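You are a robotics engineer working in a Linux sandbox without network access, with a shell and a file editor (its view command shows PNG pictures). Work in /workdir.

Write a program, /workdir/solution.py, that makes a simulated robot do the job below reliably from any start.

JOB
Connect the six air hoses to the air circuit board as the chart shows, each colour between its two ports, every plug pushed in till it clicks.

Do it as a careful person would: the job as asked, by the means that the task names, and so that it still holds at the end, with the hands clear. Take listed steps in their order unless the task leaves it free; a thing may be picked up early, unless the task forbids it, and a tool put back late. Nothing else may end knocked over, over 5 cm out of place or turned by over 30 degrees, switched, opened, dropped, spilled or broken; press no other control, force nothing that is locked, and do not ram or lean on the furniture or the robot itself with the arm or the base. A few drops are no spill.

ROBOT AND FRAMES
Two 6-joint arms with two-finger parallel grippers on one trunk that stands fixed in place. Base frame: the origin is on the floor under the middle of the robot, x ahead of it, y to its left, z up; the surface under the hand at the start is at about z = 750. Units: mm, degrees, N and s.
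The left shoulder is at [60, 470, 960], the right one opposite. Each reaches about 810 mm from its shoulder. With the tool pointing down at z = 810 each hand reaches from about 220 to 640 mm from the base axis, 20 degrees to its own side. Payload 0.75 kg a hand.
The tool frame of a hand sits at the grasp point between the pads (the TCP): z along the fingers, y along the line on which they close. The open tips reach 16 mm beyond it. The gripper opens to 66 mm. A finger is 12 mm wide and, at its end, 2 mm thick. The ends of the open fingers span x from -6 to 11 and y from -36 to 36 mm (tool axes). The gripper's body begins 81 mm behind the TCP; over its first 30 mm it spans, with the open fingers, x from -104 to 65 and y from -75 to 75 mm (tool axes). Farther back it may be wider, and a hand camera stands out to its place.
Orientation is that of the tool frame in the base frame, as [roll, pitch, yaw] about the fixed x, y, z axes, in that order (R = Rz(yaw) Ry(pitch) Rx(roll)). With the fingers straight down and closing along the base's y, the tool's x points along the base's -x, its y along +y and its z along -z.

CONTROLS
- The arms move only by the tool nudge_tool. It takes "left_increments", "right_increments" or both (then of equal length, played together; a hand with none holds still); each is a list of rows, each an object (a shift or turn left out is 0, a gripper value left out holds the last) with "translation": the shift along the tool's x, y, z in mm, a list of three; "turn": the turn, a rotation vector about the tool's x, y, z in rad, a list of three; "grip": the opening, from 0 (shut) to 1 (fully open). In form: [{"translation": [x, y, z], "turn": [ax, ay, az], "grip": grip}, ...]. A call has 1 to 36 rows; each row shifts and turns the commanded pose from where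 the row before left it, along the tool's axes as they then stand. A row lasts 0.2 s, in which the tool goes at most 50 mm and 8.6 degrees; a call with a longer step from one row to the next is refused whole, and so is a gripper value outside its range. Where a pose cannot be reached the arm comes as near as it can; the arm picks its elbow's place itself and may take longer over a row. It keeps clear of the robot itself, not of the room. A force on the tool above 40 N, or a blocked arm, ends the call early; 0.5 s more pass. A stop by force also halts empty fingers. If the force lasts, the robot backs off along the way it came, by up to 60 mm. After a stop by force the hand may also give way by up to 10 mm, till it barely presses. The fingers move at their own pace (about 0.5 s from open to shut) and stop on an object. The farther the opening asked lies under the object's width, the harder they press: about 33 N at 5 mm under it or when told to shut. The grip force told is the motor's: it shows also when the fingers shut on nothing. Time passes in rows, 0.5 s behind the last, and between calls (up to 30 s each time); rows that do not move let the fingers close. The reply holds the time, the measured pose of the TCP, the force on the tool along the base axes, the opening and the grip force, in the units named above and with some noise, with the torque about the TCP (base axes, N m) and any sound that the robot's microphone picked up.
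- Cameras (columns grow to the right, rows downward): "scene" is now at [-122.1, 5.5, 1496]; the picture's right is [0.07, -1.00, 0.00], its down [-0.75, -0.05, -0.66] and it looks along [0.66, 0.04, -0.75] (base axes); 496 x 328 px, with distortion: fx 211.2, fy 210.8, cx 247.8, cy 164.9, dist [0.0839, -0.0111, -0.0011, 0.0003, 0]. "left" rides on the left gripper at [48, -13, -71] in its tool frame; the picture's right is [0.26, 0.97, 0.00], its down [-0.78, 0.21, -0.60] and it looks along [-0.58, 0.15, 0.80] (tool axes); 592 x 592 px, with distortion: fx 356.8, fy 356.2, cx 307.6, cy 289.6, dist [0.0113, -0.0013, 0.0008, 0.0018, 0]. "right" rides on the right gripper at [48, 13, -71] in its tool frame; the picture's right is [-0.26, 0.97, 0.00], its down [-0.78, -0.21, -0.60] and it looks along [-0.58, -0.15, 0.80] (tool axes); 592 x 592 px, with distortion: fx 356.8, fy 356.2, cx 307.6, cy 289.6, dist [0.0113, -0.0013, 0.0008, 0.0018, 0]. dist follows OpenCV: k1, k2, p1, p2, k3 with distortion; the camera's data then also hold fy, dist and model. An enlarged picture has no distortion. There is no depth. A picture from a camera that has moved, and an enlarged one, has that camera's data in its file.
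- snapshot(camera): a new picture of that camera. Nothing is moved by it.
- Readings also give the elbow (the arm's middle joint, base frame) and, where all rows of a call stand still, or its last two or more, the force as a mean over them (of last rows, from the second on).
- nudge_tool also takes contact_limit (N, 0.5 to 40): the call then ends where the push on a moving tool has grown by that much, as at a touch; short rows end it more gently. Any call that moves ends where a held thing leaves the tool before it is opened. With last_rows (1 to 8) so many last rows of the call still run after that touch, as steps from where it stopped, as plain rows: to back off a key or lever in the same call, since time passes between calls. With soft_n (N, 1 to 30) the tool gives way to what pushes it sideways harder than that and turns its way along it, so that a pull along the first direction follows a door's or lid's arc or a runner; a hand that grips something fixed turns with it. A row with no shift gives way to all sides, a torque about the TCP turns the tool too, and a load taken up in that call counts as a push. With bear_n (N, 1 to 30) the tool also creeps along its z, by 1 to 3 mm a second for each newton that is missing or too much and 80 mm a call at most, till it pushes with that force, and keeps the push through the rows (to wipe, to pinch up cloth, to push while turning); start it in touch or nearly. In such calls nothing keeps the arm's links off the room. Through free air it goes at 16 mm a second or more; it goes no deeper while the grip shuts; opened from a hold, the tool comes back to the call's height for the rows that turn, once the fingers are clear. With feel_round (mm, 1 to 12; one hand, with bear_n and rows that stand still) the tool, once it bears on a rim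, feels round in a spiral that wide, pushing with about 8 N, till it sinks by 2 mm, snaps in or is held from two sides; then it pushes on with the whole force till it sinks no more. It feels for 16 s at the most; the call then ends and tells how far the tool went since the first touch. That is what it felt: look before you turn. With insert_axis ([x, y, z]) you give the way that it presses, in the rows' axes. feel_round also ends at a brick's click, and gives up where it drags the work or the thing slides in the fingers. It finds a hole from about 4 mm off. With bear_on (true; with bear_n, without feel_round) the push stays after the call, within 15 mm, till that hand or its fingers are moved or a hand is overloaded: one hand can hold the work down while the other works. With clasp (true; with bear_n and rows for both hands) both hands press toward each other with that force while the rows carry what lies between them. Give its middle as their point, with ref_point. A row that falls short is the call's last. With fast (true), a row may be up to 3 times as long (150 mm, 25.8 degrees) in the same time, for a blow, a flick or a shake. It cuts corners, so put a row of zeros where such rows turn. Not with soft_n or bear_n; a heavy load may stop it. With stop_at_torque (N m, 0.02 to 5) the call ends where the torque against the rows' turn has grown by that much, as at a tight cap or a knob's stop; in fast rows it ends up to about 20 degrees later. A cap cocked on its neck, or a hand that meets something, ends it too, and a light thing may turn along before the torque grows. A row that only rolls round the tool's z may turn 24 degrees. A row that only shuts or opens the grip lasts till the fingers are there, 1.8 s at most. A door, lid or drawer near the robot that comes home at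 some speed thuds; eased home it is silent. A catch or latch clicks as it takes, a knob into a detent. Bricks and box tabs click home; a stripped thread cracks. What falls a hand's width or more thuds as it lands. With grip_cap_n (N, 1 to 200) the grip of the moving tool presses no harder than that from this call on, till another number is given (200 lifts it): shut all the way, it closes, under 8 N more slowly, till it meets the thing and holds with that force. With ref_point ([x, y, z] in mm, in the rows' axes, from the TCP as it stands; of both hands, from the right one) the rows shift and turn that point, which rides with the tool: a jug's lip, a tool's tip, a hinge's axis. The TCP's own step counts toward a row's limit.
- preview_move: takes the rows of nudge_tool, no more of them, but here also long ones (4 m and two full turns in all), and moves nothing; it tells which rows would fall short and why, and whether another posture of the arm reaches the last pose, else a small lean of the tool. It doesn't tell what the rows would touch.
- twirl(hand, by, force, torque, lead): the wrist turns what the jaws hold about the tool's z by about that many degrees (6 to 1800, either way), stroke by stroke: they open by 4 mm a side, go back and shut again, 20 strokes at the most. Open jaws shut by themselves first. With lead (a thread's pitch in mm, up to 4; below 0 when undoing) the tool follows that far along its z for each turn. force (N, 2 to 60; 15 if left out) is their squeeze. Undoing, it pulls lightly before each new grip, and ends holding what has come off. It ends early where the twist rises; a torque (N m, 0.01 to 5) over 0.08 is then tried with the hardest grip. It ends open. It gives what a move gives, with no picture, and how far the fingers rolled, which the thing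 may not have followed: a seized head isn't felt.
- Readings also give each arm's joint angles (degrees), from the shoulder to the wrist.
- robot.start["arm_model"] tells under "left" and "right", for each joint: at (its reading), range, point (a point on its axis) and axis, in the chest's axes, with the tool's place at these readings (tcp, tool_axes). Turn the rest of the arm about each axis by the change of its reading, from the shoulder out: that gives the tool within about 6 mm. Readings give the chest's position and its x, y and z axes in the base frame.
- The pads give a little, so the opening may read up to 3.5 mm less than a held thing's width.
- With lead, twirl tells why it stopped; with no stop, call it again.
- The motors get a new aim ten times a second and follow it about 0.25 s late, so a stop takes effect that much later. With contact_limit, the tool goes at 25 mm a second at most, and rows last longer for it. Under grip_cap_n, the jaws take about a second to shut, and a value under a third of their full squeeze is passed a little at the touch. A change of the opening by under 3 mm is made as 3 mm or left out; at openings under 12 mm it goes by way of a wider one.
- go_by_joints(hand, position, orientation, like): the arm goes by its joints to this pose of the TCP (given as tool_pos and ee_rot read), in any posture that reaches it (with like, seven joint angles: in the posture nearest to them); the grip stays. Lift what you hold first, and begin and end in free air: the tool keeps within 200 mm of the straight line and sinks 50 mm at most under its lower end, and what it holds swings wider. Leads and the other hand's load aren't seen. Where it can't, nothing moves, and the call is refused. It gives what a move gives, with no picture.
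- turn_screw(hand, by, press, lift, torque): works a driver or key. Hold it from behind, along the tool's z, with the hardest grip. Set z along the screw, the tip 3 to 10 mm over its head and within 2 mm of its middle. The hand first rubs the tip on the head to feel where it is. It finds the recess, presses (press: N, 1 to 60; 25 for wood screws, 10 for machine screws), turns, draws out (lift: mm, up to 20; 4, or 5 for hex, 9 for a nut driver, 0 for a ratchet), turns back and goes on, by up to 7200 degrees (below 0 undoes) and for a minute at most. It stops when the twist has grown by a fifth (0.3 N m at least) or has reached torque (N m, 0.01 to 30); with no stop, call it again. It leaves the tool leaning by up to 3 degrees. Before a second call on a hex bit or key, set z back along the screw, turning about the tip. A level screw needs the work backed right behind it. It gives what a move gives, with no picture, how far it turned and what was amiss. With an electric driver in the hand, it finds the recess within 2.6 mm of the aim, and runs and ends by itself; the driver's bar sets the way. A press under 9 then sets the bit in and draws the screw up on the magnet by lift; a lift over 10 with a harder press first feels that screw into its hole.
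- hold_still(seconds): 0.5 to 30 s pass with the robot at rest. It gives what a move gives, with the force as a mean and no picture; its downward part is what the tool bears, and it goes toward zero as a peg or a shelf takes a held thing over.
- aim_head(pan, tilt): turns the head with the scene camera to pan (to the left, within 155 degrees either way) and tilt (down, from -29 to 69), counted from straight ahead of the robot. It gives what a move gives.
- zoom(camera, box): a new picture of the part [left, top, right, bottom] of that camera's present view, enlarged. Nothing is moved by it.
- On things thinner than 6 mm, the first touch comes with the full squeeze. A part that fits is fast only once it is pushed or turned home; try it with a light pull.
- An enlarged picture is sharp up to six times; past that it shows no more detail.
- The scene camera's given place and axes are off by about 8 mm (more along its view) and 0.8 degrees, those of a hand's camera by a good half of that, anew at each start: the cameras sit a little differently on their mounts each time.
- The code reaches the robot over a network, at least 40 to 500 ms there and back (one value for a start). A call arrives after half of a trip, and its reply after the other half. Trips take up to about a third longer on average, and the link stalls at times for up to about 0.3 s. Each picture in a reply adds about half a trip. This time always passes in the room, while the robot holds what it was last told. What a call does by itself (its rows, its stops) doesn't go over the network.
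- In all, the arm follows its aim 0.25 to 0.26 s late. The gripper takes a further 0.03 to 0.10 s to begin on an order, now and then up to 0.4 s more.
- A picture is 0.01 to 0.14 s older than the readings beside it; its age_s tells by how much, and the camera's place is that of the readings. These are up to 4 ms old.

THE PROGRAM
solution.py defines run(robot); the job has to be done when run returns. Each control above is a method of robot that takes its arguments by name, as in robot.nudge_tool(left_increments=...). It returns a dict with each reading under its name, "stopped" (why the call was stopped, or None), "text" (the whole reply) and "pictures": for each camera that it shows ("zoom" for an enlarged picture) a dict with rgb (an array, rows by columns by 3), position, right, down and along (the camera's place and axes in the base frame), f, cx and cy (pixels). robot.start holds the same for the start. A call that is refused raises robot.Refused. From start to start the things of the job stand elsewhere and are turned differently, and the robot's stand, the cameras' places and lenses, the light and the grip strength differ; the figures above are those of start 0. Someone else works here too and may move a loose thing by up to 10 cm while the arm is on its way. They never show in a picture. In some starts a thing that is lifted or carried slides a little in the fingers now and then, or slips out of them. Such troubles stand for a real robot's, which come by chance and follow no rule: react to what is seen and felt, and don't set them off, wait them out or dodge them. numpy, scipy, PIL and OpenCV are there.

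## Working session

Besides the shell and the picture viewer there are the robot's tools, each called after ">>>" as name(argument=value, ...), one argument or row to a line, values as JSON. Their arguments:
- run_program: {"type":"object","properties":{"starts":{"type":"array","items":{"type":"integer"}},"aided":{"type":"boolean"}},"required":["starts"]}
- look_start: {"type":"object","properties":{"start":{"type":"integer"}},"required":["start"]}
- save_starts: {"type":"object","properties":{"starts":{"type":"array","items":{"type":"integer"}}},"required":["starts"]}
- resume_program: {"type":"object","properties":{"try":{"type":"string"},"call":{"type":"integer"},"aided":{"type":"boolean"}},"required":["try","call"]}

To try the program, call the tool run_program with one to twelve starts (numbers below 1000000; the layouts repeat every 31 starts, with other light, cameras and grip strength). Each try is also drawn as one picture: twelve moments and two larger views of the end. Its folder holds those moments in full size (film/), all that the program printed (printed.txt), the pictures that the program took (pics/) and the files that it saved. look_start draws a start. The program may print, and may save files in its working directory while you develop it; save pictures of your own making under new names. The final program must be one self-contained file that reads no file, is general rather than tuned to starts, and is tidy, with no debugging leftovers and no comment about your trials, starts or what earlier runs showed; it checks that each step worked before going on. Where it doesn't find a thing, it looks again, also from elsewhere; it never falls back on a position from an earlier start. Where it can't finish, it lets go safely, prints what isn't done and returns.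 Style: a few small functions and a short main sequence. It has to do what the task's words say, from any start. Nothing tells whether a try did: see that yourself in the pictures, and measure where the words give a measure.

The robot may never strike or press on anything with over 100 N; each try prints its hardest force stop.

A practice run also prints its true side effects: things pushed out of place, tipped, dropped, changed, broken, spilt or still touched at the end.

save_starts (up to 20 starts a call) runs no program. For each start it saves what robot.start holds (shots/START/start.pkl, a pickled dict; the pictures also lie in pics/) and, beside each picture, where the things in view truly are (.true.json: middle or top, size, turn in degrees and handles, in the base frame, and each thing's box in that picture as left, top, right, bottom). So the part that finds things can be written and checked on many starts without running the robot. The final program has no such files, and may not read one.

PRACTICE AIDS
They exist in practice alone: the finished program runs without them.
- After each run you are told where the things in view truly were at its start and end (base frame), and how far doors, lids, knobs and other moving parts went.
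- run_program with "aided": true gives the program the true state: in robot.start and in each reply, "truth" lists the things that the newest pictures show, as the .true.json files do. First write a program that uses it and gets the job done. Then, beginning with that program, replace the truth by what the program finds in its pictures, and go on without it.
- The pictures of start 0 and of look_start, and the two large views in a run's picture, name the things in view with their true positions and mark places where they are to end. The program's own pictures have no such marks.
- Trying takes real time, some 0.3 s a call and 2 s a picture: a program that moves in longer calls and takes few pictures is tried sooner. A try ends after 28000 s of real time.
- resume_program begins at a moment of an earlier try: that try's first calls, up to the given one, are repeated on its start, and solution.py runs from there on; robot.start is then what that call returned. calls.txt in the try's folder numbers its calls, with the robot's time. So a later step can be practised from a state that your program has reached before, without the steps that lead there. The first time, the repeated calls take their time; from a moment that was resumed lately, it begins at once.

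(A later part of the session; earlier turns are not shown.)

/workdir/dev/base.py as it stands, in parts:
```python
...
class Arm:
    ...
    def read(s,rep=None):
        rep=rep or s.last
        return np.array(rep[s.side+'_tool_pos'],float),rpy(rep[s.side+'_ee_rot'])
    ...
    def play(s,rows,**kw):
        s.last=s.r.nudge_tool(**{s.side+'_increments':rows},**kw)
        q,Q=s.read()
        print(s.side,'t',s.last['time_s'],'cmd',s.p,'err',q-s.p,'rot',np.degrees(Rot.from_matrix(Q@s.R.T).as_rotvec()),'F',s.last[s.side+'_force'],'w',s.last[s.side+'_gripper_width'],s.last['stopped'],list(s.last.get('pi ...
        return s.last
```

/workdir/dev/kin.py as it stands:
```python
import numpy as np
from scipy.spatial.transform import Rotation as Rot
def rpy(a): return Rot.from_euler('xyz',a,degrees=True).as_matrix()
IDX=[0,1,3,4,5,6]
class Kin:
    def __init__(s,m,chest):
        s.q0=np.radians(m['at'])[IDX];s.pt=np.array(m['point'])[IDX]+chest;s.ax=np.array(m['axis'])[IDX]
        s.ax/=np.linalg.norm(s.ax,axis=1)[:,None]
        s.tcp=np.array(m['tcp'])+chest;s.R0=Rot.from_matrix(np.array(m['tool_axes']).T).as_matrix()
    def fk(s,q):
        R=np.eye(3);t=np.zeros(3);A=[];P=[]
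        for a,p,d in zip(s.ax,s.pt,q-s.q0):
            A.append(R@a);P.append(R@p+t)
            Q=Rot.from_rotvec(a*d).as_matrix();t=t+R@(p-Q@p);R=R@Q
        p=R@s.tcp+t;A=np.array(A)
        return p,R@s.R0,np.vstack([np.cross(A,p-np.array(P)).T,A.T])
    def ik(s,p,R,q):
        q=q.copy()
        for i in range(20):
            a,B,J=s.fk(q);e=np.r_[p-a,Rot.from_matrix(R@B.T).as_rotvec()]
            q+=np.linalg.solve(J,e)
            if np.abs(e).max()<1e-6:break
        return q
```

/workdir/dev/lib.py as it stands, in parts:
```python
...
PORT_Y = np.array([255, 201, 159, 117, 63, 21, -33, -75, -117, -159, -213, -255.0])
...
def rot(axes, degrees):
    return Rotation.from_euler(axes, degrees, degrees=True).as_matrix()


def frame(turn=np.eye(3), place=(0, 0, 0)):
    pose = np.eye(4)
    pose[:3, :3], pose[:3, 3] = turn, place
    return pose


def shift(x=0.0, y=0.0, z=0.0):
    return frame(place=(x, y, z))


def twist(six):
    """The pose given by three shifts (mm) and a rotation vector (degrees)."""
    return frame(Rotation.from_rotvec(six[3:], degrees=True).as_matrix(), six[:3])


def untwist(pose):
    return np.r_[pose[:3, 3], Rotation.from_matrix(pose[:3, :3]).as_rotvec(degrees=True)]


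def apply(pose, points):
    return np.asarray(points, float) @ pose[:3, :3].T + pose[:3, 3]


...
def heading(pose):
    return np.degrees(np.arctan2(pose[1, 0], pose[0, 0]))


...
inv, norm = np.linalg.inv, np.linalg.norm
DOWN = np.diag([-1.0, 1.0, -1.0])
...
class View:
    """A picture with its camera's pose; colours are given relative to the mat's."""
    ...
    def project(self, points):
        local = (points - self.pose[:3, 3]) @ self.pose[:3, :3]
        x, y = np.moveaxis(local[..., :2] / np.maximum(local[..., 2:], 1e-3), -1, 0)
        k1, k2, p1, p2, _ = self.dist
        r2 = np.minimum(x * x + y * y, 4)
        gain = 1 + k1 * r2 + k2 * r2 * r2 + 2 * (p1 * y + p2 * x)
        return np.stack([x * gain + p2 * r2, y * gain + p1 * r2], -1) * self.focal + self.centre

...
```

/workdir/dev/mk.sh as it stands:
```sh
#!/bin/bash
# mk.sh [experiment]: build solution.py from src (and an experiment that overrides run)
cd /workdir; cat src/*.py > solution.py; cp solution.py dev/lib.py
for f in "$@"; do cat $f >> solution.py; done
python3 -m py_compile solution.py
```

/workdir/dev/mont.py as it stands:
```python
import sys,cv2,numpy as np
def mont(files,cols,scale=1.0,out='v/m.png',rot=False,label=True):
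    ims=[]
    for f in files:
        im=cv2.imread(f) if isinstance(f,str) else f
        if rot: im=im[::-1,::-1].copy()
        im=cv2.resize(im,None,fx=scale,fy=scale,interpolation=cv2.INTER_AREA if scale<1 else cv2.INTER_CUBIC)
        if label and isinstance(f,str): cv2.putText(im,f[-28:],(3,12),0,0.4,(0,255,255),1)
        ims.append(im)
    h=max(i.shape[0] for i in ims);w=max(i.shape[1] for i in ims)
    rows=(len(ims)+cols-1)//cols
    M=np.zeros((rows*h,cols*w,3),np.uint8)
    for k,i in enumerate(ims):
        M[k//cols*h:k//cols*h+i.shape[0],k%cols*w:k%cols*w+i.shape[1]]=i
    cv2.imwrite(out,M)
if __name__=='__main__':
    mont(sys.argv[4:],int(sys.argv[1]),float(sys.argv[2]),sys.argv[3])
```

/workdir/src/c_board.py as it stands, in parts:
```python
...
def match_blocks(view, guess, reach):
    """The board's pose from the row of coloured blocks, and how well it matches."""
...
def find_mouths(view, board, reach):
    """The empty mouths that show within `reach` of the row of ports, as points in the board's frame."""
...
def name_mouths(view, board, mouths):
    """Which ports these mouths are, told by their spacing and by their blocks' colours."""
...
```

```bash
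cd /workdir && cat > src/d_arm.py <<'E'


# ---------------------------------------------------------------- the arms

TOOL_ON_WRIST = rot("y", -90) @ DOWN
PLAY = np.array([0.2, 1.2, 0.52, 0.18, 0.22, 0.18])     # half the friction band of each joint, degrees
SAG = np.array([0.0, -0.6, 0.0, 0.0, 0.0, 0.0])         # the middle of that band
ERROR_SPREAD = np.array([2, 2, 2, 2, 2, 2, 12, 12, 4, 4, 4, 4, 0.4, 0.4, 0.4])


class Arm:
    """Moves one hand to true poses: it allows for joint friction and for the readings' error."""

    def __init__(self, robot, side):
        self.robot, self.side = robot, side
        model = robot.start["arm_model"][side]
        points = np.array(model["point"] + [model["tcp"]])[[1, 3, 5, 7]]
        self.shoulder = points[0] + robot.start["chest position"]
        self.upper, self.fore, self.hand = norm(np.diff(points, axis=0), axis=1)
        self.error = np.zeros(15)       # of the six joints, the shoulder's place and the camera's mount
        self.sag, self.play = SAG.copy(), PLAY.copy()
        self.take_readings(robot.start)
        self.command = self.motor_pose(self.q)
        self.mount = inv(self.read) @ View(robot.start["pictures"][side], np.ones(3)).pose
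        self.sightings = []

    def motor_pose(self, q):
        forearm = rot("ZY", (q[0], q[1] + q[2] - 90))
        wrist = self.shoulder + rot("ZY", q[:2])[:, 2] * self.upper + forearm[:, 0] * self.fore
        turn = forearm @ rot("XYX", q[3:]) @ TOOL_ON_WRIST
        return frame(turn, wrist + turn[:, 2] * self.hand)

    def motor_angles(self, pose):
        x, y, z = reach = pose[:3, 3] - pose[:3, 2] * self.hand - self.shoulder
        cosine = (reach @ reach - self.upper ** 2 - self.fore ** 2) / (2 * self.upper * self.fore)
        elbow = np.arccos(np.clip(cosine, -1, 1))
        lean = np.arctan2(np.hypot(x, y), z) - np.arctan2(self.fore * np.sin(elbow),
                                                          self.upper + self.fore * np.cos(elbow))
        q = np.degrees([np.arctan2(y, x), lean, elbow])
        wrist = rot("ZY", (q[0], q[1] + q[2] - 90)).T @ pose[:3, :3] @ TOOL_ON_WRIST.T
        return np.r_[q, Rotation.from_matrix(wrist).as_euler("XYX", degrees=True)]

    def true_pose(self, q, error):
        return shift(*error[6:9]) @ self.motor_pose(q + error[:6])

    def angles(self, pose):
        return self.motor_angles(shift(*-self.error[6:9]) @ pose) - self.error[:6]

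    @property
    def pose(self):
        return self.true_pose(self.q, self.error)

    def take_readings(self, reply):
        self.reply = reply
        self.read = frame(rot("xyz", reply[self.side + "_ee_rot"]), reply[self.side + "_tool_pos"])
        self.q = self.motor_angles(self.read)

    def send(self, commands, grip=None, **options):
        """Plays a list of commanded joint angles as rows."""
        rows = []
        for q in commands:
            goal = self.motor_pose(q)
            step = untwist(inv(self.command) @ goal)
            count = int(max(norm(step[:3]) / 48, norm(step[3:]) / 8.4)) + 1
            for k in range(count):
                along = twist(np.r_[0, 0, 0, step[3:] * k / count])[:3, :3]
                rows.append({"translation": (step[:3] @ along / count).tolist(),
                             "turn": np.radians(step[3:] / count).tolist()})
            self.command = goal
        if grip is not None:
            rows[0]["grip"] = grip
        for first in range(0, len(rows), 36):
            self.take_readings(self.robot.nudge_tool(**{self.side + "_increments": rows[first:first + 36]}, **options))
            if self.reply["stopped"]:
                break

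    def follow(self, path, grip=None):
        """Goes through these joint angles, leading each joint by its friction band."""
        ways = np.clip(np.diff([self.q, *path], axis=0) / 0.05, -1, 1)
        commands = path + self.sag + self.play * ways
        self.send([*commands, commands[-1], commands[-1], path[-1] + self.sag], grip)
        miss = np.clip(path[-1] - self.q, -0.4, 0.4)
        self.sag += 0.25 * miss * abs(ways[-1])
        self.play = np.clip(self.play + 0.25 * miss * ways[-1], 0.5 * PLAY, 1.5 * PLAY)

    def move(self, goal, pace=30.0, grip=None):
        """Takes the TCP along a straight line; the hand spins the way that its wrist allows."""
        start, first, last = self.pose, self.q, self.angles(goal)
        count = int(max(norm(goal[:3, 3] - start[:3, 3]) / pace, abs(last - first)[3:].max() * 4 / pace)) + 1
        path = []
        for part in np.arange(1, count + 1) / count:
            q = first + (last - first) * part
            between = self.true_pose(q, self.error)
            between[:3, 3] = start[:3, 3] + (goal - start)[:3, 3] * part
            path.append(np.r_[self.angles(between)[:3], q[3:]])
        self.follow(np.array(path), grip)

    def camera(self, q, error):
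        return self.true_pose(q, error) @ self.mount @ twist(error[9:])

    def look(self):
        reply = self.robot.snapshot(camera=self.side)
        self.take_readings(reply)
        view = View(reply["pictures"][self.side])
        view.pose = self.camera(self.q, self.error)
        return view

    def calibrate(self, view, points, pixels):
        """Adds a sighting of known points and fits the arm's errors to all sightings."""
        self.sightings.append((self.q, points, pixels))

        def misses(error):
            found = []
            for q, points, pixels in self.sightings:
                view.pose = self.camera(q, error)
                found.append(view.project(points) - pixels)
            return np.concatenate(found).ravel()
        self.error = least_squares(lambda e: np.r_[misses(e) / 1.5, e / ERROR_SPREAD], self.error).x
        return abs(misses(self.error)[-pixels.size:]).max()
E
cat > dev/e1.py <<'E'

import pickle
np.set_printoptions(precision=2,suppress=True,linewidth=170)
def hand(place,tilt,roll=0,yaw=0):
    return frame(rot('z',yaw)@rot('x',roll)@rot('y',-tilt)@DOWN,place)
def run(robot):
    arms=[Arm(robot,s) for s in('left','right')]
    log=[];mv=[]
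    for a,sg in zip(arms,(1,-1)): a.move(hand((330,330*sg,1050),0))
    robot.aim_head(pan=0,tilt=50)
    board,score=match_blocks(View(robot.snapshot(camera='scene')['pictures']['scene']),shift(550,0,788),120)
    print(board[:3,3],heading(board),score)
    rng=np.random.default_rng(1)
    for a,sg in zip(arms,(1,-1)):
        poses=[((-190,100*sg,100),30,0,0),((-130,170*sg,120),15,0,0),((-110,40*sg,50),35,-20*sg,0),((-80,220*sg,45),25,0,-20*sg)]
        for k in range(14):
            poses.append(((rng.uniform(-90,-35),rng.uniform(-40,250)*sg,rng.uniform(15,50)),rng.uniform(15,40),-rng.uniform(0,30)*sg,rng.uniform(-15,15)))
        for k in range(4):
            poses.append(((rng.uniform(-200,-90),rng.uniform(100,250)*sg,rng.uniform(50,150)),rng.uniform(15,40),0,-sg*rng.uniform(20,50)))
        for k,p in enumerate(poses):
            goal=board@hand(*p)
            if norm(goal[:3,3]-goal[:3,2]*a.hand-a.shoulder)>580: continue
            errs=[]
            for it in range(3):
                q0=a.q.copy();a.move(goal);errs.append((a.pose-goal)[:3,3]);mv.append((a.side,it,q0,a.angles(goal),a.q.copy(),a.sag.copy(),a.play.copy()))
            v=a.look();m=find_mouths(v,board,70 if k<2 else 25)
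            ports=[];res=0
            if len(m)>=2:
                ports=name_mouths(v,board,m);px=v.project(apply(board,m))
                log.append((a.side,a.q.copy(),ports,px,a.reply))
                res=a.calibrate(v,apply(board,np.outer(PORT_Y[ports],(0,1,0))),px)
                print(a.side,k,*errs,ports,(m[:,1]-PORT_Y[ports]).mean().round(1),m[:,2].mean().round(1),round(res,1))
        print(a.error,a.sag,a.play)
        a.move(hand((330,330*sg,1050),0))
    pickle.dump((robot.start,board,log,mv),open('log.pkl','wb'))
E
dev/mk.sh dev/e1.py
```

```text
(no output)
```

>>> run_program(
  starts=[0,3],
  aided=true,
)

```text
start 0: the program crashed; ended at 13 s after 8 calls; force stops 0; side effects: none; picture: runs/008_start0/film.png
truly, at the start (base frame, mm): green air hose middle [339.0, 123.0, 753.0]; green hose plug middle [293.0, 235.0, 756.0], turned -159.0 degrees; green hose plug middle [384.0, 11.0, 756.0], turned 26.0 degrees; orange air hose middle [302.0, -140.0, 753.0]; orange hose plug middle [318.0, -20.0, 756.0], turned -17.0 degrees; orange hose plug middle [284.0, -260.0, 756.0], turned 176.0 degrees; red air hose middle [299.0, 7.0, 753.0]; red hose plug middle [359.0, 151.0, 756.0], turned -120.0 degrees; red hose plug middle [247.0, -140.0, 756.0], turned 94.0 degrees; black air hose middle [458.0, 238.0, 754.0]; black hose plug middle [410.0, 350.0, 756.0], turned -159.0 degrees; black hose plug middle [510.0, 130.0, 756.0], turned -62.0 degrees; blue air hose middle [406.0, 38.0, 753.0]; blue hose plug middle [410.0, 219.0, 756.0], turned 178.0 degrees; blue hose plug middle [403.0, -143.0, 756.0], turned 177.0 degrees; yellow air hose middle [478.0, 117.0, 753.0]
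truly, at the end (base frame, mm): green air hose middle [339.0, 123.0, 753.0]; green hose plug middle [293.0, 235.0, 756.0], turned -159.0 degrees; green hose plug middle [384.0, 11.0, 756.0], turned 26.0 degrees; orange air hose middle [302.0, -140.0, 753.0]; orange hose plug middle [318.0, -20.0, 756.0], turned -17.0 degrees; orange hose plug middle [284.0, -260.0, 756.0], turned 176.0 degrees; red air hose middle [299.0, 7.0, 753.0]; red hose plug middle [359.0, 151.0, 756.0], turned -120.0 degrees; red hose plug middle [247.0, -140.0, 756.0], turned 94.0 degrees; black air hose middle [458.0, 238.0, 754.0]; black hose plug middle [410.0, 350.0, 756.0], turned -159.0 degrees; black hose plug middle [510.0, 130.0, 756.0], turned -62.0 degrees; blue air hose middle [406.0, 38.0, 753.0]; blue hose plug middle [410.0, 219.0, 756.0], turned 178.0 degrees; blue hose plug middle [403.0, -143.0, 756.0], turned 177.0 degrees; yellow air hose middle [478.0, 117.0, 753.0]
[575.97  39.69 788.  ] 1.5000000000000002 0.8143513202667236
Traceback (most recent call last):
  File "solution.py", line 317, in run
    v=a.look();m=find_mouths(v,board,70 if k<2 else 25)
  File "solution.py", line 275, in look
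    self.take_readings(reply)
    ~~~~~~~~~~~~~~~~~~^^^^^^^
  File "solution.py", line 227, in take_readings
    self.read = frame(rot("xyz", reply[self.side + "_ee_rot"]), reply[self.side + "_tool_pos"])
                                 ~~~~~^^^^^^^^^^^^^^^^^^^^^^^
KeyError: 'left_ee_rot'

start 3: the program crashed; ended at 13 s after 8 calls; force stops 0; side effects: none; picture: runs/008_start3/film.png
truly, at the start (base frame, mm): green air hose middle [324.0, 223.0, 753.0]; green hose plug middle [382.0, 330.0, 756.0], turned 158.0 degrees; green hose plug middle [267.0, 117.0, 756.0], turned -148.0 degrees; orange air hose middle [265.0, -183.0, 753.0]; orange hose plug middle [272.0, -63.0, 756.0], turned -14.0 degrees; orange hose plug middle [255.0, -304.0, 756.0], turned 180.0 degrees; red air hose middle [294.0, -151.0, 753.0]; red hose plug middle [293.0, 5.0, 756.0], turned 177.0 degrees; red hose plug middle [295.0, -307.0, 756.0], turned 143.0 degrees; black air hose middle [494.0, 225.0, 754.0]; black hose plug middle [463.0, 339.0, 756.0], turned 23.0 degrees; black hose plug middle [483.0, 107.0, 756.0], turned 165.0 degrees; blue air hose middle [401.0, -57.0, 753.0]; blue hose plug middle [394.0, 124.0, 756.0], turned -178.0 degrees; blue hose plug middle [409.0, -238.0, 756.0], turned -179.0 degrees; yellow air hose middle [469.0, 67.0, 753.0]
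truly, at the end (base frame, mm): green air hose middle [324.0, 223.0, 753.0]; green hose plug middle [382.0, 330.0, 756.0], turned 158.0 degrees; green hose plug middle [267.0, 117.0, 756.0], turned -148.0 degrees; orange air hose middle [265.0, -183.0, 753.0]; orange hose plug middle [272.0, -63.0, 756.0], turned -14.0 degrees; orange hose plug middle [255.0, -304.0, 756.0], turned 180.0 degrees; red air hose middle [294.0, -151.0, 753.0]; red hose plug middle [293.0, 5.0, 756.0], turned 177.0 degrees; red hose plug middle [295.0, -307.0, 756.0], turned 143.0 degrees; black air hose middle [494.0, 225.0, 754.0]; black hose plug middle [463.0, 339.0, 756.0], turned 23.0 degrees; black hose plug middle [483.0, 107.0, 756.0], turned 165.0 degrees; blue air hose middle [401.0, -57.0, 753.0]; blue hose plug middle [394.0, 124.0, 756.0], turned -178.0 degrees; blue hose plug middle [409.0, -238.0, 756.0], turned -179.0 degrees; yellow air hose middle [469.0, 67.0, 753.0]
[535.   9. 788.] 0.0 0.7855097651481628
Traceback (most recent call last):
  File "solution.py", line 317, in run
    v=a.look();m=find_mouths(v,board,70 if k<2 else 25)
  File "solution.py", line 275, in look
    self.take_readings(reply)
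    ~~~~~~~~~~~~~~~~~~^^^^^^^
  File "solution.py", line 227, in take_readings
    self.read = frame(rot("xyz", reply[self.side + "_ee_rot"]), reply[self.side + "_tool_pos"])
                                 ~~~~~^^^^^^^^^^^^^^^^^^^^^^^
KeyError: 'left_ee_rot'
```

```bash
cd /workdir && python3 - <<'E'
s=open('src/d_arm.py').read()
s=s.replace('''        reply = self.robot.snapshot(camera=self.side)
        self.take_readings(reply)
        view = View(reply["pictures"][self.side])
''','''        view = View(self.robot.snapshot(camera=self.side)["pictures"][self.side])
        self.q = self.motor_angles(view.pose @ inv(self.mount))
''')
open('src/d_arm.py','w').write(s)
s=open('dev/e1.py').read()
s=s.replace("px,a.reply))","px,(v.rgb*v.mat-6).round().astype('u1'),v.focal,v.centre,v.dist))")
open('dev/e1.py','w').write(s)
E
dev/mk.sh dev/e1.py
```

```text
(no output)
```

>>> run_program(
  starts=[0,3],
  aided=true,
)

```text
start 0: the program ran to its end; ended at 265 s after 174 calls; force stops 0; side effects: none; picture: runs/009_start0/film.png
truly, at the start (base frame, mm): green air hose middle [339.0, 123.0, 753.0]; green hose plug middle [293.0, 235.0, 756.0], turned -159.0 degrees; green hose plug middle [384.0, 11.0, 756.0], turned 26.0 degrees; orange air hose middle [302.0, -140.0, 753.0]; orange hose plug middle [318.0, -20.0, 756.0], turned -17.0 degrees; orange hose plug middle [284.0, -260.0, 756.0], turned 176.0 degrees; red air hose middle [299.0, 7.0, 753.0]; red hose plug middle [359.0, 151.0, 756.0], turned -120.0 degrees; red hose plug middle [247.0, -140.0, 756.0], turned 94.0 degrees; black air hose middle [458.0, 238.0, 754.0]; black hose plug middle [410.0, 350.0, 756.0], turned -159.0 degrees; black hose plug middle [510.0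, 130.0, 756.0], turned -62.0 degrees; blue air hose middle [406.0, 38.0, 753.0]; blue hose plug middle [410.0, 219.0, 756.0], turned 178.0 degrees; blue hose plug middle [403.0, -143.0, 756.0], turned 177.0 degrees; yellow air hose middle [478.0, 117.0, 753.0]
truly, at the end (base frame, mm): green air hose middle [339.0, 123.0, 753.0]; green hose plug middle [293.0, 235.0, 756.0], turned -159.0 degrees; green hose plug middle [384.0, 11.0, 756.0], turned 26.0 degrees; orange air hose middle [302.0, -140.0, 753.0]; orange hose plug middle [318.0, -20.0, 756.0], turned -17.0 degrees; orange hose plug middle [284.0, -260.0, 756.0], turned 176.0 degrees; red air hose middle [299.0, 7.0, 753.0]; red hose plug middle [359.0, 151.0, 756.0], turned -120.0 degrees; red hose plug middle [247.0, -140.0, 756.0], turned 94.0 degrees; black air hose middle [458.0, 238.0, 754.0]; black hose plug middle [410.0, 350.0, 756.0], turned -159.0 degrees; black hose plug middle [510.0, 130.0, 756.0], turned -62.0 degrees; blue air hose middle [406.0, 38.0, 753.0]; blue hose plug middle [410.0, 219.0, 756.0], turned 178.0 degrees; blue hose plug middle [403.0, -143.0, 756.0], turned 177.0 degrees; yellow air hose middle [478.0, 117.0, 753.0]
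.8 -0.6 1.0
left 19 [ 3.97 -2.52  2.67] [ 1.01 -1.34  1.87] [-1.3  -1.23  0.19] [4, 3, 2, 1] -0.2 -0.1 0.5
left 20 [-2.59 -0.24 -0.2 ] [-0.   -0.97  1.08] [-0.84 -0.61 -0.3 ] [7, 6, 5, 4, 3, 2] -0.3 -0.4 0.5
left 21 [-0.42 -0.71  3.01] [-1.65  0.24 -1.03] [-0.31 -0.44  0.26] [5, 4, 3, 2, 1, 0] -0.4 -0.5 0.9
[ 0.71  0.    0.15 -2.04  0.66 -0.98 24.91 -0.91 -3.36  1.82  1.99  5.93  0.2  -0.05 -0.11] [-0.1  -0.39  0.05  1.2  -0.2  -1.03] [0.13 1.12 0.43 0.27 0.18 0.27]
right 0 [0.4 2.  1. ] [0.6 1.8 1.1] [-0.8 -0.2  2.4] [9, 8, 7, 6] -28.9 -24.2 0.5
right 1 [-3.06  0.33  1.9 ] [-1.23 -1.55  1.87] [-0.68  1.21  1.61] [11, 10, 9, 8] 1.7 1.2 0.5
right 2 [0.15 0.72 0.69] [ 1.18 -0.58  0.5 ] [-1.25  1.43  0.3 ] [10, 8, 7, 6, 5, 4, 3] -1.0 -1.0 0.4
right 3 [-2.31 -0.59  2.  ] [-1.71 -1.12 -1.33] [-0.42  0.24 -0.22] [11, 10, 9] -1.5 0.2 0.4
right 4 [-1.01  1.13 -1.39] [-0.21 -0.08 -1.82] [ 0.11 -0.33 -1.55] [8, 7, 6, 5, 4] 0.7 -1.2 0.6
right 6 [-0.14 -0.31 -3.38] [ 0.06  0.29 -1.66] [-0.08 -0.17  0.27] [8, 7, 6, 4] -0.2 -0.2 0.5
right 8 [-0.07 -2.4  -2.23] [-0.25 -0.6  -0.57] [ 0.74 -0.03  0.96] [7, 6, 5] -0.3 -0.1 0.8
right 9 [0.4  1.3  4.52] [0.77 0.98 0.68] [0.53 1.05 0.92] [10, 9, 8, 7] -0.3 1.0 0.7
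right 10 [ 2.21 -1.16 -1.33] [-1.33  0.23 -2.46] [ 0.6  -0.62 -0.3 ] [9, 8, 7, 6] 0.1 -0.1 0.6
right 11 [0.55 0.92 2.82] [-0.53  0.5   0.19] [-0.54  0.87  0.46] [11, 10, 9, 8, 6] -0.3 0.2 0.6
right 12 [0.9  0.58 1.82] [-0.46  1.07  0.71] [0.15 0.6  0.71] [11, 10] -0.2 0.6 0.9
right 13 [0.53 2.04 2.83] [-0.35  0.93 -0.04] [-0.78  1.41  0.02] [11, 10, 9, 7] -0.0 0.4 0.7
right 14 [-4.05  0.27 -3.17] [-0.93  0.51 -0.64] [ 0.08  0.4  -0.03] [7, 6] -0.1 0.1 0.3
right 15 [ 1.24 -1.36  0.35] [ 2.24 -0.66  0.01] [-0.73 -0.18 -1.54] [8, 7, 6] 0.2 0.2 0.7
right 16 [-0.3  -0.83  0.72] [0.02 0.78 1.44] [-0.92 -0.14  0.01] [9, 8, 7, 5, 4] 0.0 0.1 0.5
right 17 [-0.62  2.83  3.12] [-1.48  0.74  0.08] [-0.84 -0.11  0.13] [11, 10, 8] 0.1 -0.0 0.7
right 18 [0.32 0.53 1.04] [-1.21  0.01 -0.29] [0.58 0.82 0.58] [11, 10, 9, 8, 7] 0.2 -0.1 0.4
right 19 [-0.24 -0.38  0.8 ] [ 1.05  0.75 -2.3 ] [ 0.86  0.39 -2.45] [9, 8, 7, 6, 5, 4] -0.1 0.1 0.6
right 20 [ 1.29 -1.31 -0.55] [-0.39 -0.81 -0.77] [ 0.18 -2.48 -1.01] [10, 8, 7, 6] 0.0 -0.6 0.6
right 21 [-0.91  0.    2.62] [1.78 0.52 0.3 ] [-0.02  1.57  1.59] [11, 10, 9, 8] -0.0 -0.1 0.3
[ 0.73 -0.04 -0.01 -2.65 -1.68 -0.84 17.05  4.57 -4.42  3.02 -0.3   4.48 -0.14 -0.15 -0.19] [-0.1  -0.2  -0.15 -0.34  0.08  0.02] [0.21 0.99 0.49 0.27 0.17 0.09]

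start 3: the program ran to its end; ended at 431 s after 229 calls; force stops 4, the hardest at 40 N; side effects: none; picture: runs/009_start3/film.png
truly, at the start (base frame, mm): green air hose middle [324.0, 223.0, 753.0]; green hose plug middle [382.0, 330.0, 756.0], turned 158.0 degrees; green hose plug middle [267.0, 117.0, 756.0], turned -148.0 degrees; orange air hose middle [265.0, -183.0, 753.0]; orange hose plug middle [272.0, -63.0, 756.0], turned -14.0 degrees; orange hose plug middle [255.0, -304.0, 756.0], turned 180.0 degrees; red air hose middle [294.0, -151.0, 753.0]; red hose plug middle [293.0, 5.0, 756.0], turned 177.0 degrees; red hose plug middle [295.0, -307.0, 756.0], turned 143.0 degrees; black air hose middle [494.0, 225.0, 754.0]; black hose plug middle [463.0, 339.0, 756.0], turned 23.0 degrees; black hose plug middle [483.0, 107.0, 756.0], turned 165.0 degrees; blue air hose middle [401.0, -57.0, 753.0]; blue hose plug middle [394.0, 124.0, 756.0], turned -178.0 degrees; blue hose plug middle [409.0, -238.0, 756.0], turned -179.0 degrees; yellow air hose middle [469.0, 67.0, 753.0]
truly, at the end (base frame, mm): green air hose middle [324.0, 223.0, 753.0]; green hose plug middle [382.0, 330.0, 756.0], turned 158.0 degrees; green hose plug middle [267.0, 117.0, 756.0], turned -148.0 degrees; orange air hose middle [265.0, -183.0, 753.0]; orange hose plug middle [272.0, -63.0, 756.0], turned -14.0 degrees; orange hose plug middle [255.0, -304.0, 756.0], turned 180.0 degrees; red air hose middle [294.0, -151.0, 753.0]; red hose plug middle [293.0, 5.0, 756.0], turned 177.0 degrees; red hose plug middle [295.0, -307.0, 756.0], turned 143.0 degrees; black air hose middle [494.0, 225.0, 754.0]; black hose plug middle [463.0, 339.0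, 756.0], turned 23.0 degrees; black hose plug middle [483.0, 107.0, 756.0], turned 165.0 degrees; blue air hose middle [401.0, -57.0, 753.0]; blue hose plug middle [394.0, 124.0, 756.0], turned -178.0 degrees; blue hose plug middle [409.0, -238.0, 756.0], turned -179.0 degrees; yellow air hose middle [469.0, 67.0, 753.0]
.5
left 1 [-0.6  -0.13  1.35] [-0.7   0.58  1.56] [-0.36  0.31  1.47] [3, 0] -0.6 5.5 1.1
left 2 [-0.21  0.76 -0.01] [-0.58 -0.5  -0.06] [ 0.94 -1.53  1.87] [9, 8, 7, 6, 5, 4] 4.4 1.6 0.8
left 3 [-0.13 -2.51 -0.61] [-1.37 -0.77 -0.07] [-0.52 -1.06 -1.99] [2, 1, 0] -0.5 -0.3 0.6
left 4 [-1.42 -2.86 -0.12] [-0.39 -1.17  0.1 ] [ 0.4  -1.51  0.9 ] [1, 0] 0.9 -1.9 0.7
left 5 [-1.39  0.06 -1.46] [-2.06 -0.29 -1.88] [ 1.21 -0.99  0.83] [6, 5, 4, 3] -0.4 0.2 0.6
left 6 [ 1.85 -0.48  2.95] [-1.15  0.11 -0.14] [-1.3  -0.11 -1.36] [2, 1] 0.2 0.1 0.5
left 7 [ 0.86  0.71 -0.65] [ 0.93  0.14 -0.65] [-0.79 -0.33 -0.38] [7, 6, 5, 4, 3, 0] -0.2 -0.2 0.6
left 8 [-3.95  0.07 -1.08] [-0.7   1.74  0.77] [-1.4  -0.12 -1.04] [3, 2] 0.5 -0.0 0.8
left 9 [ 0.28 -1.32 -0.78] [ 2.48 -0.75  0.63] [ 0.1   0.44 -2.44] [8, 7, 6, 5, 4] -0.3 0.1 1.0
left 10 [-0.14 -0.94  0.27] [-1.12  0.19 -0.54] [-0.55  0.14  0.13] [4, 3, 2, 1] 0.4 -0.3 1.0
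left 11 [ 0.5   0.75 -0.79] [-0.11 -0.45 -0.11] [-0.85  0.61 -0.57] [7, 6, 5, 4] -0.3 -0.1 0.8
left 12 [ 1.39 -0.82  1.63] [-0.33  0.46  0.23] [ 0.92 -1.84  1.19] [3, 2, 1, 0] 0.3 0.0 0.7
left 13 [0.59 2.13 1.5 ] [-1.13 -0.68  0.4 ] [ 0.92  1.35 -1.78] [9, 8, 7, 6, 5] -0.1 0.3 0.7
left 14 [ 0.83  0.06 -1.6 ] [ 0.09 -0.56 -1.14] [ 0.17  0.31 -1.29] [10, 9, 8, 7, 6] 0.2 -0.2 0.8
left 15 [-1.27 -0.23  4.5 ] [-0.36  0.79  3.  ] [-0.76  0.76  0.57] [5, 4, 3, 2, 1] 0.0 0.1 0.5
left 16 [-1.66  2.21 -1.3 ] [-0.84  0.81 -0.76] [-0.61 -0.18 -0.85] [6, 5, 4, 3] 0.4 0.4 1.0
left 17 [-1.05  0.01 -0.35] [ 0.99 -1.59  1.67] [-0.07 -0.36  0.13] [4, 3, 2] 0.2 0.2 0.4
left 19 [-0.28 -1.48  4.13] [0.49 0.99 0.04] [-0.26 -0.57  0.08] [4, 3, 2, 1] 0.1 0.0 0.4
left 20 [-0.03 -1.47 -0.72] [ 0.99 -0.26  1.86] [-0.62 -0.43 -0.33] [6, 5, 4, 3, 2, 0] -0.1 0.1 0.9
left 21 [ 0.44 -2.25  1.79] [-1.67 -0.81 -0.42] [-1.32 -0.45 -0.34] [5, 4, 3, 2, 1, 0] -0.4 -0.2 0.6
[-1.16  0.64  0.02  3.82  1.36 -0.1  34.03 15.19 -1.35  1.14 -2.33  3.3   0.23  0.09  0.05] [-0.19 -0.23 -0.23  0.88  0.05 -0.68] [0.14 1.03 0.57 0.27 0.21 0.27]
right 0 [ 1.7  0.9 -0.5] [-0.5  1.2  0.6] [-1.4  0.6 -0.1] [9, 8, 7, 6] -32.7 -4.3 0.4
right 1 [-1.51  1.34  0.91] [-1.08 -0.29  0.65] [-0.58  0.2   0.26] [9, 8, 7, 6, 5] -89.4 -13.4 27.1
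right 9 [-51.24 132.52  27.59] [-27.91 195.95  82.07] [-35.39 192.18  76.99] [9, 7] -103.7 13.3 13.9
[ -5.83   3.46  -7.07  26.97  18.09  -5.86 164.09 160.57  22.16 -51.08   8.86   2.52  -2.09  -0.87  -0.39] [-0.9  -3.38  4.36  1.2  -4.62 -2.32] [0.3  1.2  0.78 0.27 0.33 0.27]
```

```bash
cd /workdir && cat > dev/an3.py <<'E'
from lib import *
import pickle
np.set_printoptions(precision=2,suppress=True,linewidth=200,sign=' ',floatmode='fixed')
st,board,log,mv=pickle.load(open('runs/009_start0/log.pkl','rb'))
for side,it,q0,g,q,sag,play in mv[9:45]:
    print(it,g-q0 if it else g.round(),'miss',g-q,'sag',sag,'play',play[:4])
E
python3 dev/an3.py; python3 - <<'E'
import sys; sys.path.insert(0,'dev')
from mont import mont
import glob
f=sorted(glob.glob('runs/009_start3/pics/*_right.png'))[1:4]
mont(f,3,0.8,'v/m.png',rot=True)
E
```

```text
0 [-29.00  32.00 101.00  12.00  22.00 -16.00] miss [ 0.12 -0.16  0.07  0.35  0.13 -0.26] sag [-0.02 -0.62  0.08  0.38 -0.07 -0.25] play [ 0.16  1.11  0.41  0.09]
1 [ 0.12 -0.16  0.07  0.35  0.13 -0.26] miss [-0.01  0.15 -0.15  0.18 -0.10  0.13] sag [-0.02 -0.58  0.04  0.43 -0.09 -0.22] play [ 0.15  1.07  0.37  0.13]
2 [-0.01  0.15 -0.15  0.18 -0.10  0.13] miss [-0.02 -0.05 -0.05  0.57  0.07 -0.59] sag [-0.02 -0.59  0.03  0.53 -0.08 -0.32] play [ 0.16  1.05  0.38  0.23]
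0 [ -29.00   36.00  109.00  114.00    9.00 -137.00] miss [ 0.03  0.21  0.05 -0.29  0.73  0.13] sag [-0.01 -0.54  0.03  0.46  0.02 -0.29] play [ 0.16  1.11  0.39  0.16]
1 [ 0.03  0.21  0.05 -0.29  0.73  0.13] miss [ 0.08 -0.11 -0.04  0.81  0.17 -0.29] sag [-0.00 -0.57  0.02  0.56  0.07 -0.36] play [ 0.17  1.08  0.38  0.09]
2 [ 0.08 -0.11 -0.04  0.81  0.17 -0.29] miss [ 0.30  0.24 -0.07  1.68  0.09 -1.46] sag [ 0.07 -0.51  0.01  0.66  0.09 -0.46] play [ 0.25  1.02  0.39  0.19]
0 [-36.00  49.00  74.00 -13.00  31.00 -28.00] miss [-0.12 -0.27  0.47 -0.39 -0.78  0.50] sag [ 0.04 -0.58  0.11  0.56 -0.01 -0.36] play [ 0.22  0.95  0.29  0.27]
1 [-0.12 -0.27  0.47 -0.39 -0.78  0.50] miss [-0.13 -0.20  0.40  0.28 -0.26 -0.41] sag [ 0.01 -0.63  0.21  0.63 -0.07 -0.46] play [ 0.25  1.00  0.39  0.20]
2 [-0.13 -0.20  0.40  0.28 -0.26 -0.41] miss [ 0.02 -0.24  0.41 -0.25 -0.57  0.16] sag [ 0.01 -0.69  0.31  0.57 -0.17 -0.42] play [ 0.25  1.06  0.49  0.14]
0 [-35.00  38.00  96.00  28.00  23.00 -53.00] miss [-0.18  0.04 -0.32  0.29  0.39 -0.38] sag [-0.03 -0.68  0.23  0.64 -0.08 -0.51] play [ 0.20  1.05  0.41  0.21]
1 [-0.18  0.04 -0.32  0.29  0.39 -0.38] miss [-0.01  0.07  0.03  0.81 -0.19 -0.58] sag [-0.03 -0.66  0.24  0.74 -0.13 -0.61] play [ 0.20  1.07  0.40  0.27]
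2 [-0.01  0.07  0.03  0.81 -0.19 -0.58] miss [ 0.00  0.04 -0.10  0.20 -0.13 -0.25] sag [-0.03 -0.66  0.22  0.79 -0.16 -0.67] play [ 0.20  1.08  0.39  0.27]
0 [-49.00  50.00  69.00  23.00  39.00 -78.00] miss [ 0.14  0.10 -0.09 -0.27 -0.15  0.25] sag [ 0.00 -0.63  0.20  0.72 -0.19 -0.61] play [ 0.17  1.10  0.41  0.27]
1 [ 0.14  0.10 -0.09 -0.27 -0.15  0.25] miss [-0.06  0.09 -0.07 -0.41  0.03  0.41] sag [-0.01 -0.61  0.18  0.62 -0.19 -0.51] play [ 0.15  1.12  0.43  0.27]
2 [-0.06  0.09 -0.07 -0.41  0.03  0.41] miss [ 0.02  0.05 -0.01 -0.05  0.07  0.17] sag [-0.01 -0.60  0.18  0.61 -0.18 -0.47] play [ 0.15  1.13  0.43  0.27]
0 [-35.00  45.00  79.00  23.00  39.00 -63.00] miss [ 0.07 -0.33  0.14 -0.32  0.20  0.67] sag [ 0.01 -0.68  0.21  0.53 -0.15 -0.37] play [ 0.16  1.22  0.47  0.19]
1 [ 0.07 -0.33  0.14 -0.32  0.20  0.67] miss [-0.09 -0.02 -0.10  0.43  0.06 -0.22] sag [-0.01 -0.68  0.19  0.63 -0.14 -0.42] play [ 0.14  1.22  0.44  0.09]
2 [-0.09 -0.02 -0.10  0.43  0.06 -0.22] miss [-0.01 -0.05  0.31  0.05 -0.29  0.12] sag [-0.02 -0.69  0.27  0.64 -0.21 -0.39] play [ 0.15  1.23  0.37  0.10]
0 [-53.00  56.00  63.00  44.00  37.00 -99.00] miss [ 0.21 -0.61  0.45 -0.16 -0.21  0.16] sag [ 0.04 -0.79  0.37  0.60 -0.26 -0.36] play [ 0.10  1.13  0.27  0.09]
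1 [ 0.21 -0.61  0.45 -0.16 -0.21  0.16] miss [ 0.07 -0.53  0.11  0.20  0.13 -0.18] sag [ 0.05 -0.89  0.39  0.65 -0.23 -0.40] play [ 0.12  1.23  0.29  0.09]
2 [ 0.07 -0.53  0.11  0.20  0.13 -0.18] miss [-0.09 -0.32  0.08 -0.04 -0.09  0.05] sag [ 0.03 -0.97  0.41  0.64 -0.25 -0.39] play [ 0.10  1.30  0.31  0.09]
0 [-39.00  41.00  88.00   3.00  25.00 -51.00] miss [-0.05  0.20  0.40  0.16 -0.15 -0.12] sag [ 0.02 -0.92  0.51  0.68 -0.29 -0.42] play [ 0.10  1.25  0.41  0.09]
1 [-0.05  0.20  0.40  0.16 -0.15 -0.12] miss [-0.03  0.02 -0.02  0.06 -0.30  0.17] sag [ 0.01 -0.91  0.51  0.70 -0.37 -0.37] play [ 0.11  1.26  0.41  0.10]
2 [-0.03  0.02 -0.02  0.06 -0.30  0.17] miss [-0.01  0.03  0.01 -0.04 -0.29 -0.15] sag [ 0.01 -0.91  0.51  0.69 -0.44 -0.41] play [ 0.11  1.26  0.41  0.09]
0 [-47.00  50.00  69.00  27.00  34.00 -75.00] miss [-0.13 -0.04 -0.50 -0.58  0.24  0.47] sag [-0.02 -0.92  0.41  0.59 -0.38 -0.31] play [ 0.14  1.25  0.51  0.09]
1 [-0.13 -0.04 -0.50 -0.58  0.24  0.47] miss [-0.13 -0.06 -0.27 -0.18  0.27 -0.17] sag [-0.05 -0.93  0.34  0.54 -0.31 -0.36] play [ 0.17  1.26  0.57  0.13]
2 [-0.13 -0.06 -0.27 -0.18  0.27 -0.17] miss [ 0.07  0.04 -0.08 -0.20  0.42  0.16] sag [-0.04 -0.92  0.32  0.49 -0.21 -0.31] play [ 0.16  1.25  0.59  0.18]
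0 [-39.00  35.00 102.00  59.00  25.00 -97.00] miss [-0.24  1.03 -0.81  0.59  0.59 -0.63] sag [-0.10 -0.82  0.22  0.59 -0.11 -0.41] play [ 0.10  1.15  0.49  0.27]
1 [-0.24  1.03 -0.81  0.59  0.59 -0.63] miss [-0.25  0.48  0.05  1.19  0.11 -1.13] sag [-0.16 -0.72  0.23  0.69 -0.09 -0.51] play [ 0.16  1.25  0.48  0.27]
2 [-0.25  0.48  0.05  1.19  0.11 -1.13] miss [-0.17  0.18  0.17  1.28 -0.13 -1.49] sag [-0.20 -0.67  0.28  0.79 -0.12 -0.61] play [ 0.20  1.30  0.52  0.27]
0 [ -52.00   50.00   76.00   51.00   17.00 -101.00] miss [-0.23 -0.10 -0.14  0.87  0.20 -1.36] sag [-0.26 -0.70  0.24  0.89 -0.07 -0.71] play [ 0.26  1.27  0.56  0.17]
1 [-0.23 -0.10 -0.14  0.87  0.20 -1.36] miss [ 0.21 -0.08  0.17 -0.06 -0.10  0.35] sag [-0.20 -0.72  0.28  0.87 -0.09 -0.63] play [ 0.21  1.29  0.52  0.15]
2 [ 0.21 -0.08  0.17 -0.06 -0.10  0.35] miss [ 0.06  0.01  0.07  0.09  0.03 -0.48] sag [-0.19 -0.72  0.30  0.90 -0.09 -0.73] play [ 0.22  1.29  0.54  0.13]
0 [-51.00  54.00  68.00  24.00  18.00 -68.00] miss [ 0.04  0.05 -0.25 -0.46 -0.29  0.31] sag [-0.18 -0.70  0.24  0.80 -0.16 -0.65] play [ 0.23  1.30  0.60  0.23]
1 [ 0.04  0.05 -0.25 -0.46 -0.29  0.31] miss [ 0.10 -0.26 -0.01 -0.40 -0.65  0.53] sag [-0.16 -0.77  0.24  0.70 -0.26 -0.55] play [ 0.25  1.24  0.60  0.27]
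2 [ 0.10 -0.26 -0.01 -0.40 -0.65  0.53] miss [ 0.09 -0.02  0.07  0.71 -0.43 -1.04] sag [-0.14 -0.77  0.24  0.80 -0.36 -0.65] play [ 0.28  1.24  0.60  0.17]
```

View /workdir/v/m.png

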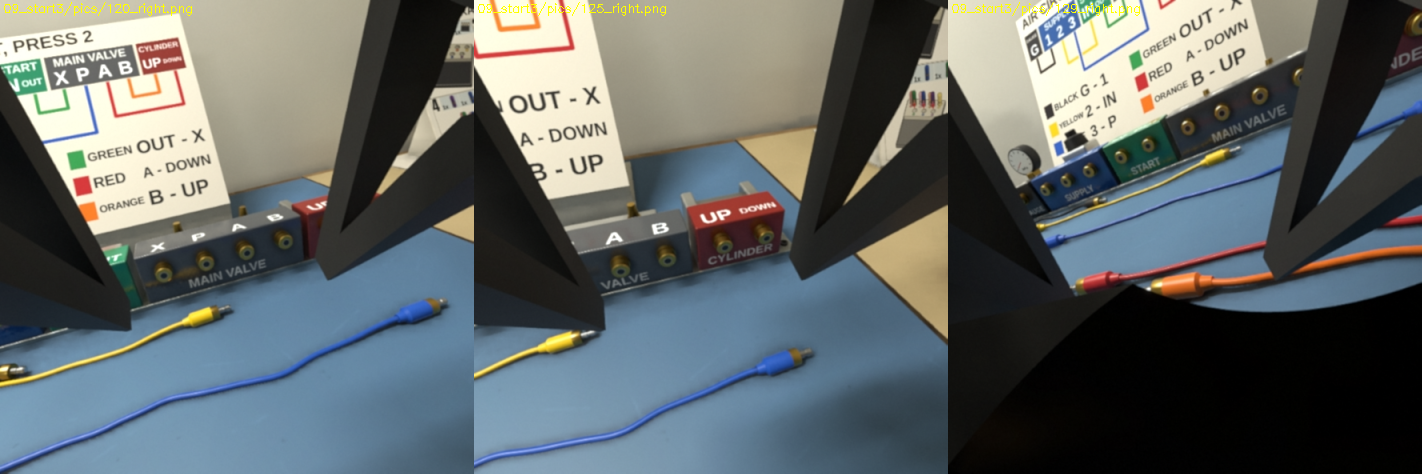

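```bash
cd /workdir && sed -n '/^def run/,$p' runs/006_start0/solution.py; sed -n '/^def run/,$p' runs/007_start0/solution.py; cat dev/an2.py
```

```text
def run(robot):
    L=Arm(robot,'left');R=Arm(robot,'right')
    log=[]
    import io,contextlib
    def rec(a):
        r=dict(a.last);r.pop('pictures',None);log.append((a.side,a.p.copy(),a.R.copy(),r))
    rng=np.random.default_rng(0)
    R.go([330,-330,1050],DOWN)
    with contextlib.redirect_stdout(io.StringIO()):
      for a,poses in ((L,(([480,150,850],Ry(-30)@DOWN),([300,250,830],Rz(90)@Ry(-20)@DOWN))),(R,(([500,-60,850],Ry(-35)@DOWN),))):
        for p,Q in poses:
            p=np.array(p,float)
            a.go(p,Q);rec(a)
            for ax in range(3):
                for d in list(range(3,16,3))+list(range(12,-16,-3))+list(range(-12,1,3)):
                    a.go(p+np.eye(3)[ax]*d*(1.5 if ax==2 else 1),Q);rec(a)
            for k in range(25):
                a.go(p+rng.normal(size=3)*8,Rot.from_rotvec(rng.normal(size=3)*0.04).as_matrix()@Q);rec(a)
        a.go([330,330 if a is L else -330,1050],DOWN);rec(a)
    print(robot.hold_still(seconds=3)['text'])
    print(robot.preview_move(left_increments=[{'translation':[-300,-300,200]}])['text'])
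    print(robot.go_by_joints(hand='left',position=[330,330,1000],orientation=[180,0,180])['text'])
    pickle.dump((robot.start['arm_model'],log),open('log.pkl','wb'))
def run(robot):
    L=Arm(robot,'left');R=Arm(robot,'right')
    log=[]
    def shot(c,box=None):
        r=robot.snapshot(camera=c) if box is None else robot.zoom(camera=c,box=box)
        r=dict(r);r['L']=L.last;r['R']=R.last
        log.append(r)
    L.go([400,130,900],DOWN)
    R.go([400,-130,900],DOWN)
    for g in (1,0.5,0.3,0.18,0):
        L.go(L.p,grip=g);R.go(R.p,grip=g)
        shot('left');shot('right')
    R.go(R.p,grip=1);L.go(L.p,grip=0.18)
    R.go([400,-130,900],Rz(90)@Ry(-55)@DOWN)
    shot('right');shot('right',[150,150,450,450])
    L.go([400,130,900],Rz(90)@DOWN)
    shot('right');shot('right',[150,150,450,450])
    L.go([400,130,900],Rz(-90)@DOWN)
    shot('right');shot('right',[150,150,450,450])
    pickle.dump(log,open('log.pkl','wb'))
import pickle,sys; sys.path.insert(0,'dev')
from kin import *
np.set_printoptions(precision=2,suppress=True,linewidth=170)
run='006_start0'
m,log=pickle.load(open(f'runs/{run}/log.pkl','rb'))
D=np.load(f'v/{run}.npy')
for i in range(0,62):
    d=D[i];print(i,'e',d[:6]-d[6:12],'dq',d[6:12]-D[i-1,6:12],'F',d[-3:],log[i][3]['left_moment'])
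# model: F = pinv(Jv^T) K e
for name in ('full','pinv','three'):
  A=[];b=[]
  for (side,p,R,r),d in zip(log,D):
    K=Kin(m[side],np.array([0,0,960.]));J=K.fk(np.radians(d[6:12]))[2];J[:3]/=1000
    e=np.radians(d[:6]-d[6:12])
    if name=='full':M=np.linalg.inv(J.T)[:3]
    elif name=='pinv':M=np.linalg.pinv(J[:3].T)
    else:M=np.c_[np.linalg.inv(J[:3,:3].T),np.zeros((3,3))]
    A.append(np.c_[-M*e,-M]);b.append(d[-3:])
  A=np.vstack(A);b=np.concatenate(b);x=np.linalg.lstsq(A,b,rcond=None)[0];print(name,x,(A@x-b).std(),b.std())
```

```bash
cd /workdir && cat > dev/e2.py <<'E'

import pickle
np.set_printoptions(precision=2,suppress=True,linewidth=170)
def hand(place,tilt,roll=0,yaw=0):
    return frame(rot('z',yaw)@rot('x',roll)@rot('y',-tilt)@DOWN,place)
def run(robot):
    a=Arm(robot,'left');b=Arm(robot,'right');b.move(hand((330,-330,1050),0))
    log=[];rng=np.random.default_rng(0)
    g=hand((490,150,840),25,-10);a.move(g);q=a.angles(g)
    def go(tag,*cs):
        a.send(cs);log.append((tag,cs[-1],a.q.copy(),a.reply['left_joint angles'],a.reply['left_force'],a.reply['time_s']))
    go('A',q-4);go('A',q)
    for k in range(4):go('A',q)
    for k in range(1,16):go('B',q+0.05*k)
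    for k in range(6):go('x',q-4);go('C',q)
    for k in range(8):go('x',q-4-rng.uniform(0,3,6));go('D',q)
    for k in range(6):go('x',q-4-rng.uniform(0,3,6));go('E',q-1,q-0.6,q-0.3,q-0.1,q,q)
    for k in range(6):go('x',q+4+rng.uniform(0,3,6));go('F',q+1,q+0.6,q+0.3,q+0.1,q,q)
    go('x',q-4);go('G',q)
    for k in range(8):go('G',q+np.array([0,-1.5*((k+1)%2),0,0,0,0]))
    pickle.dump((q,log),open('log.pkl','wb'))
E
dev/mk.sh dev/e2.py
```

```text
(no output)
```

>>> run_program(
  starts=[0],
  aided=true,
)

```text
start 0: the program ran to its end; ended at 108 s after 85 calls; force stops 0; side effects: none; picture: runs/010_start0/film.png
truly, at the start (base frame, mm): green air hose middle [339.0, 123.0, 753.0]; green hose plug middle [293.0, 235.0, 756.0], turned -159.0 degrees; green hose plug middle [384.0, 11.0, 756.0], turned 26.0 degrees; orange air hose middle [302.0, -140.0, 753.0]; orange hose plug middle [318.0, -20.0, 756.0], turned -17.0 degrees; orange hose plug middle [284.0, -260.0, 756.0], turned 176.0 degrees; red air hose middle [299.0, 7.0, 753.0]; red hose plug middle [359.0, 151.0, 756.0], turned -120.0 degrees; red hose plug middle [247.0, -140.0, 756.0], turned 94.0 degrees; black air hose middle [458.0, 238.0, 754.0]; black hose plug middle [410.0, 350.0, 756.0], turned -159.0 degrees; black hose plug middle [510.0, 130.0, 756.0], turned -62.0 degrees; blue air hose middle [406.0, 38.0, 753.0]; blue hose plug middle [410.0, 219.0, 756.0], turned 178.0 degrees; blue hose plug middle [403.0, -143.0, 756.0], turned 177.0 degrees; yellow air hose middle [478.0, 117.0, 753.0]
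truly, at the end (base frame, mm): green air hose middle [339.0, 123.0, 753.0]; green hose plug middle [293.0, 235.0, 756.0], turned -159.0 degrees; green hose plug middle [384.0, 11.0, 756.0], turned 26.0 degrees; orange air hose middle [302.0, -140.0, 753.0]; orange hose plug middle [318.0, -20.0, 756.0], turned -17.0 degrees; orange hose plug middle [284.0, -260.0, 756.0], turned 176.0 degrees; red air hose middle [299.0, 7.0, 753.0]; red hose plug middle [359.0, 151.0, 756.0], turned -120.0 degrees; red hose plug middle [247.0, -140.0, 756.0], turned 94.0 degrees; black air hose middle [456.0, 234.0, 754.0]; black hose plug middle [410.0, 346.0, 756.0], turned 20.0 degrees; black hose plug middle [507.0, 125.0, 756.0], turned -149.0 degrees; blue air hose middle [406.0, 38.0, 753.0]; blue hose plug middle [410.0, 219.0, 756.0], turned 178.0 degrees; blue hose plug middle [403.0, -143.0, 756.0], turned 177.0 degrees; yellow air hose middle [483.0, 87.0, 753.0]
```

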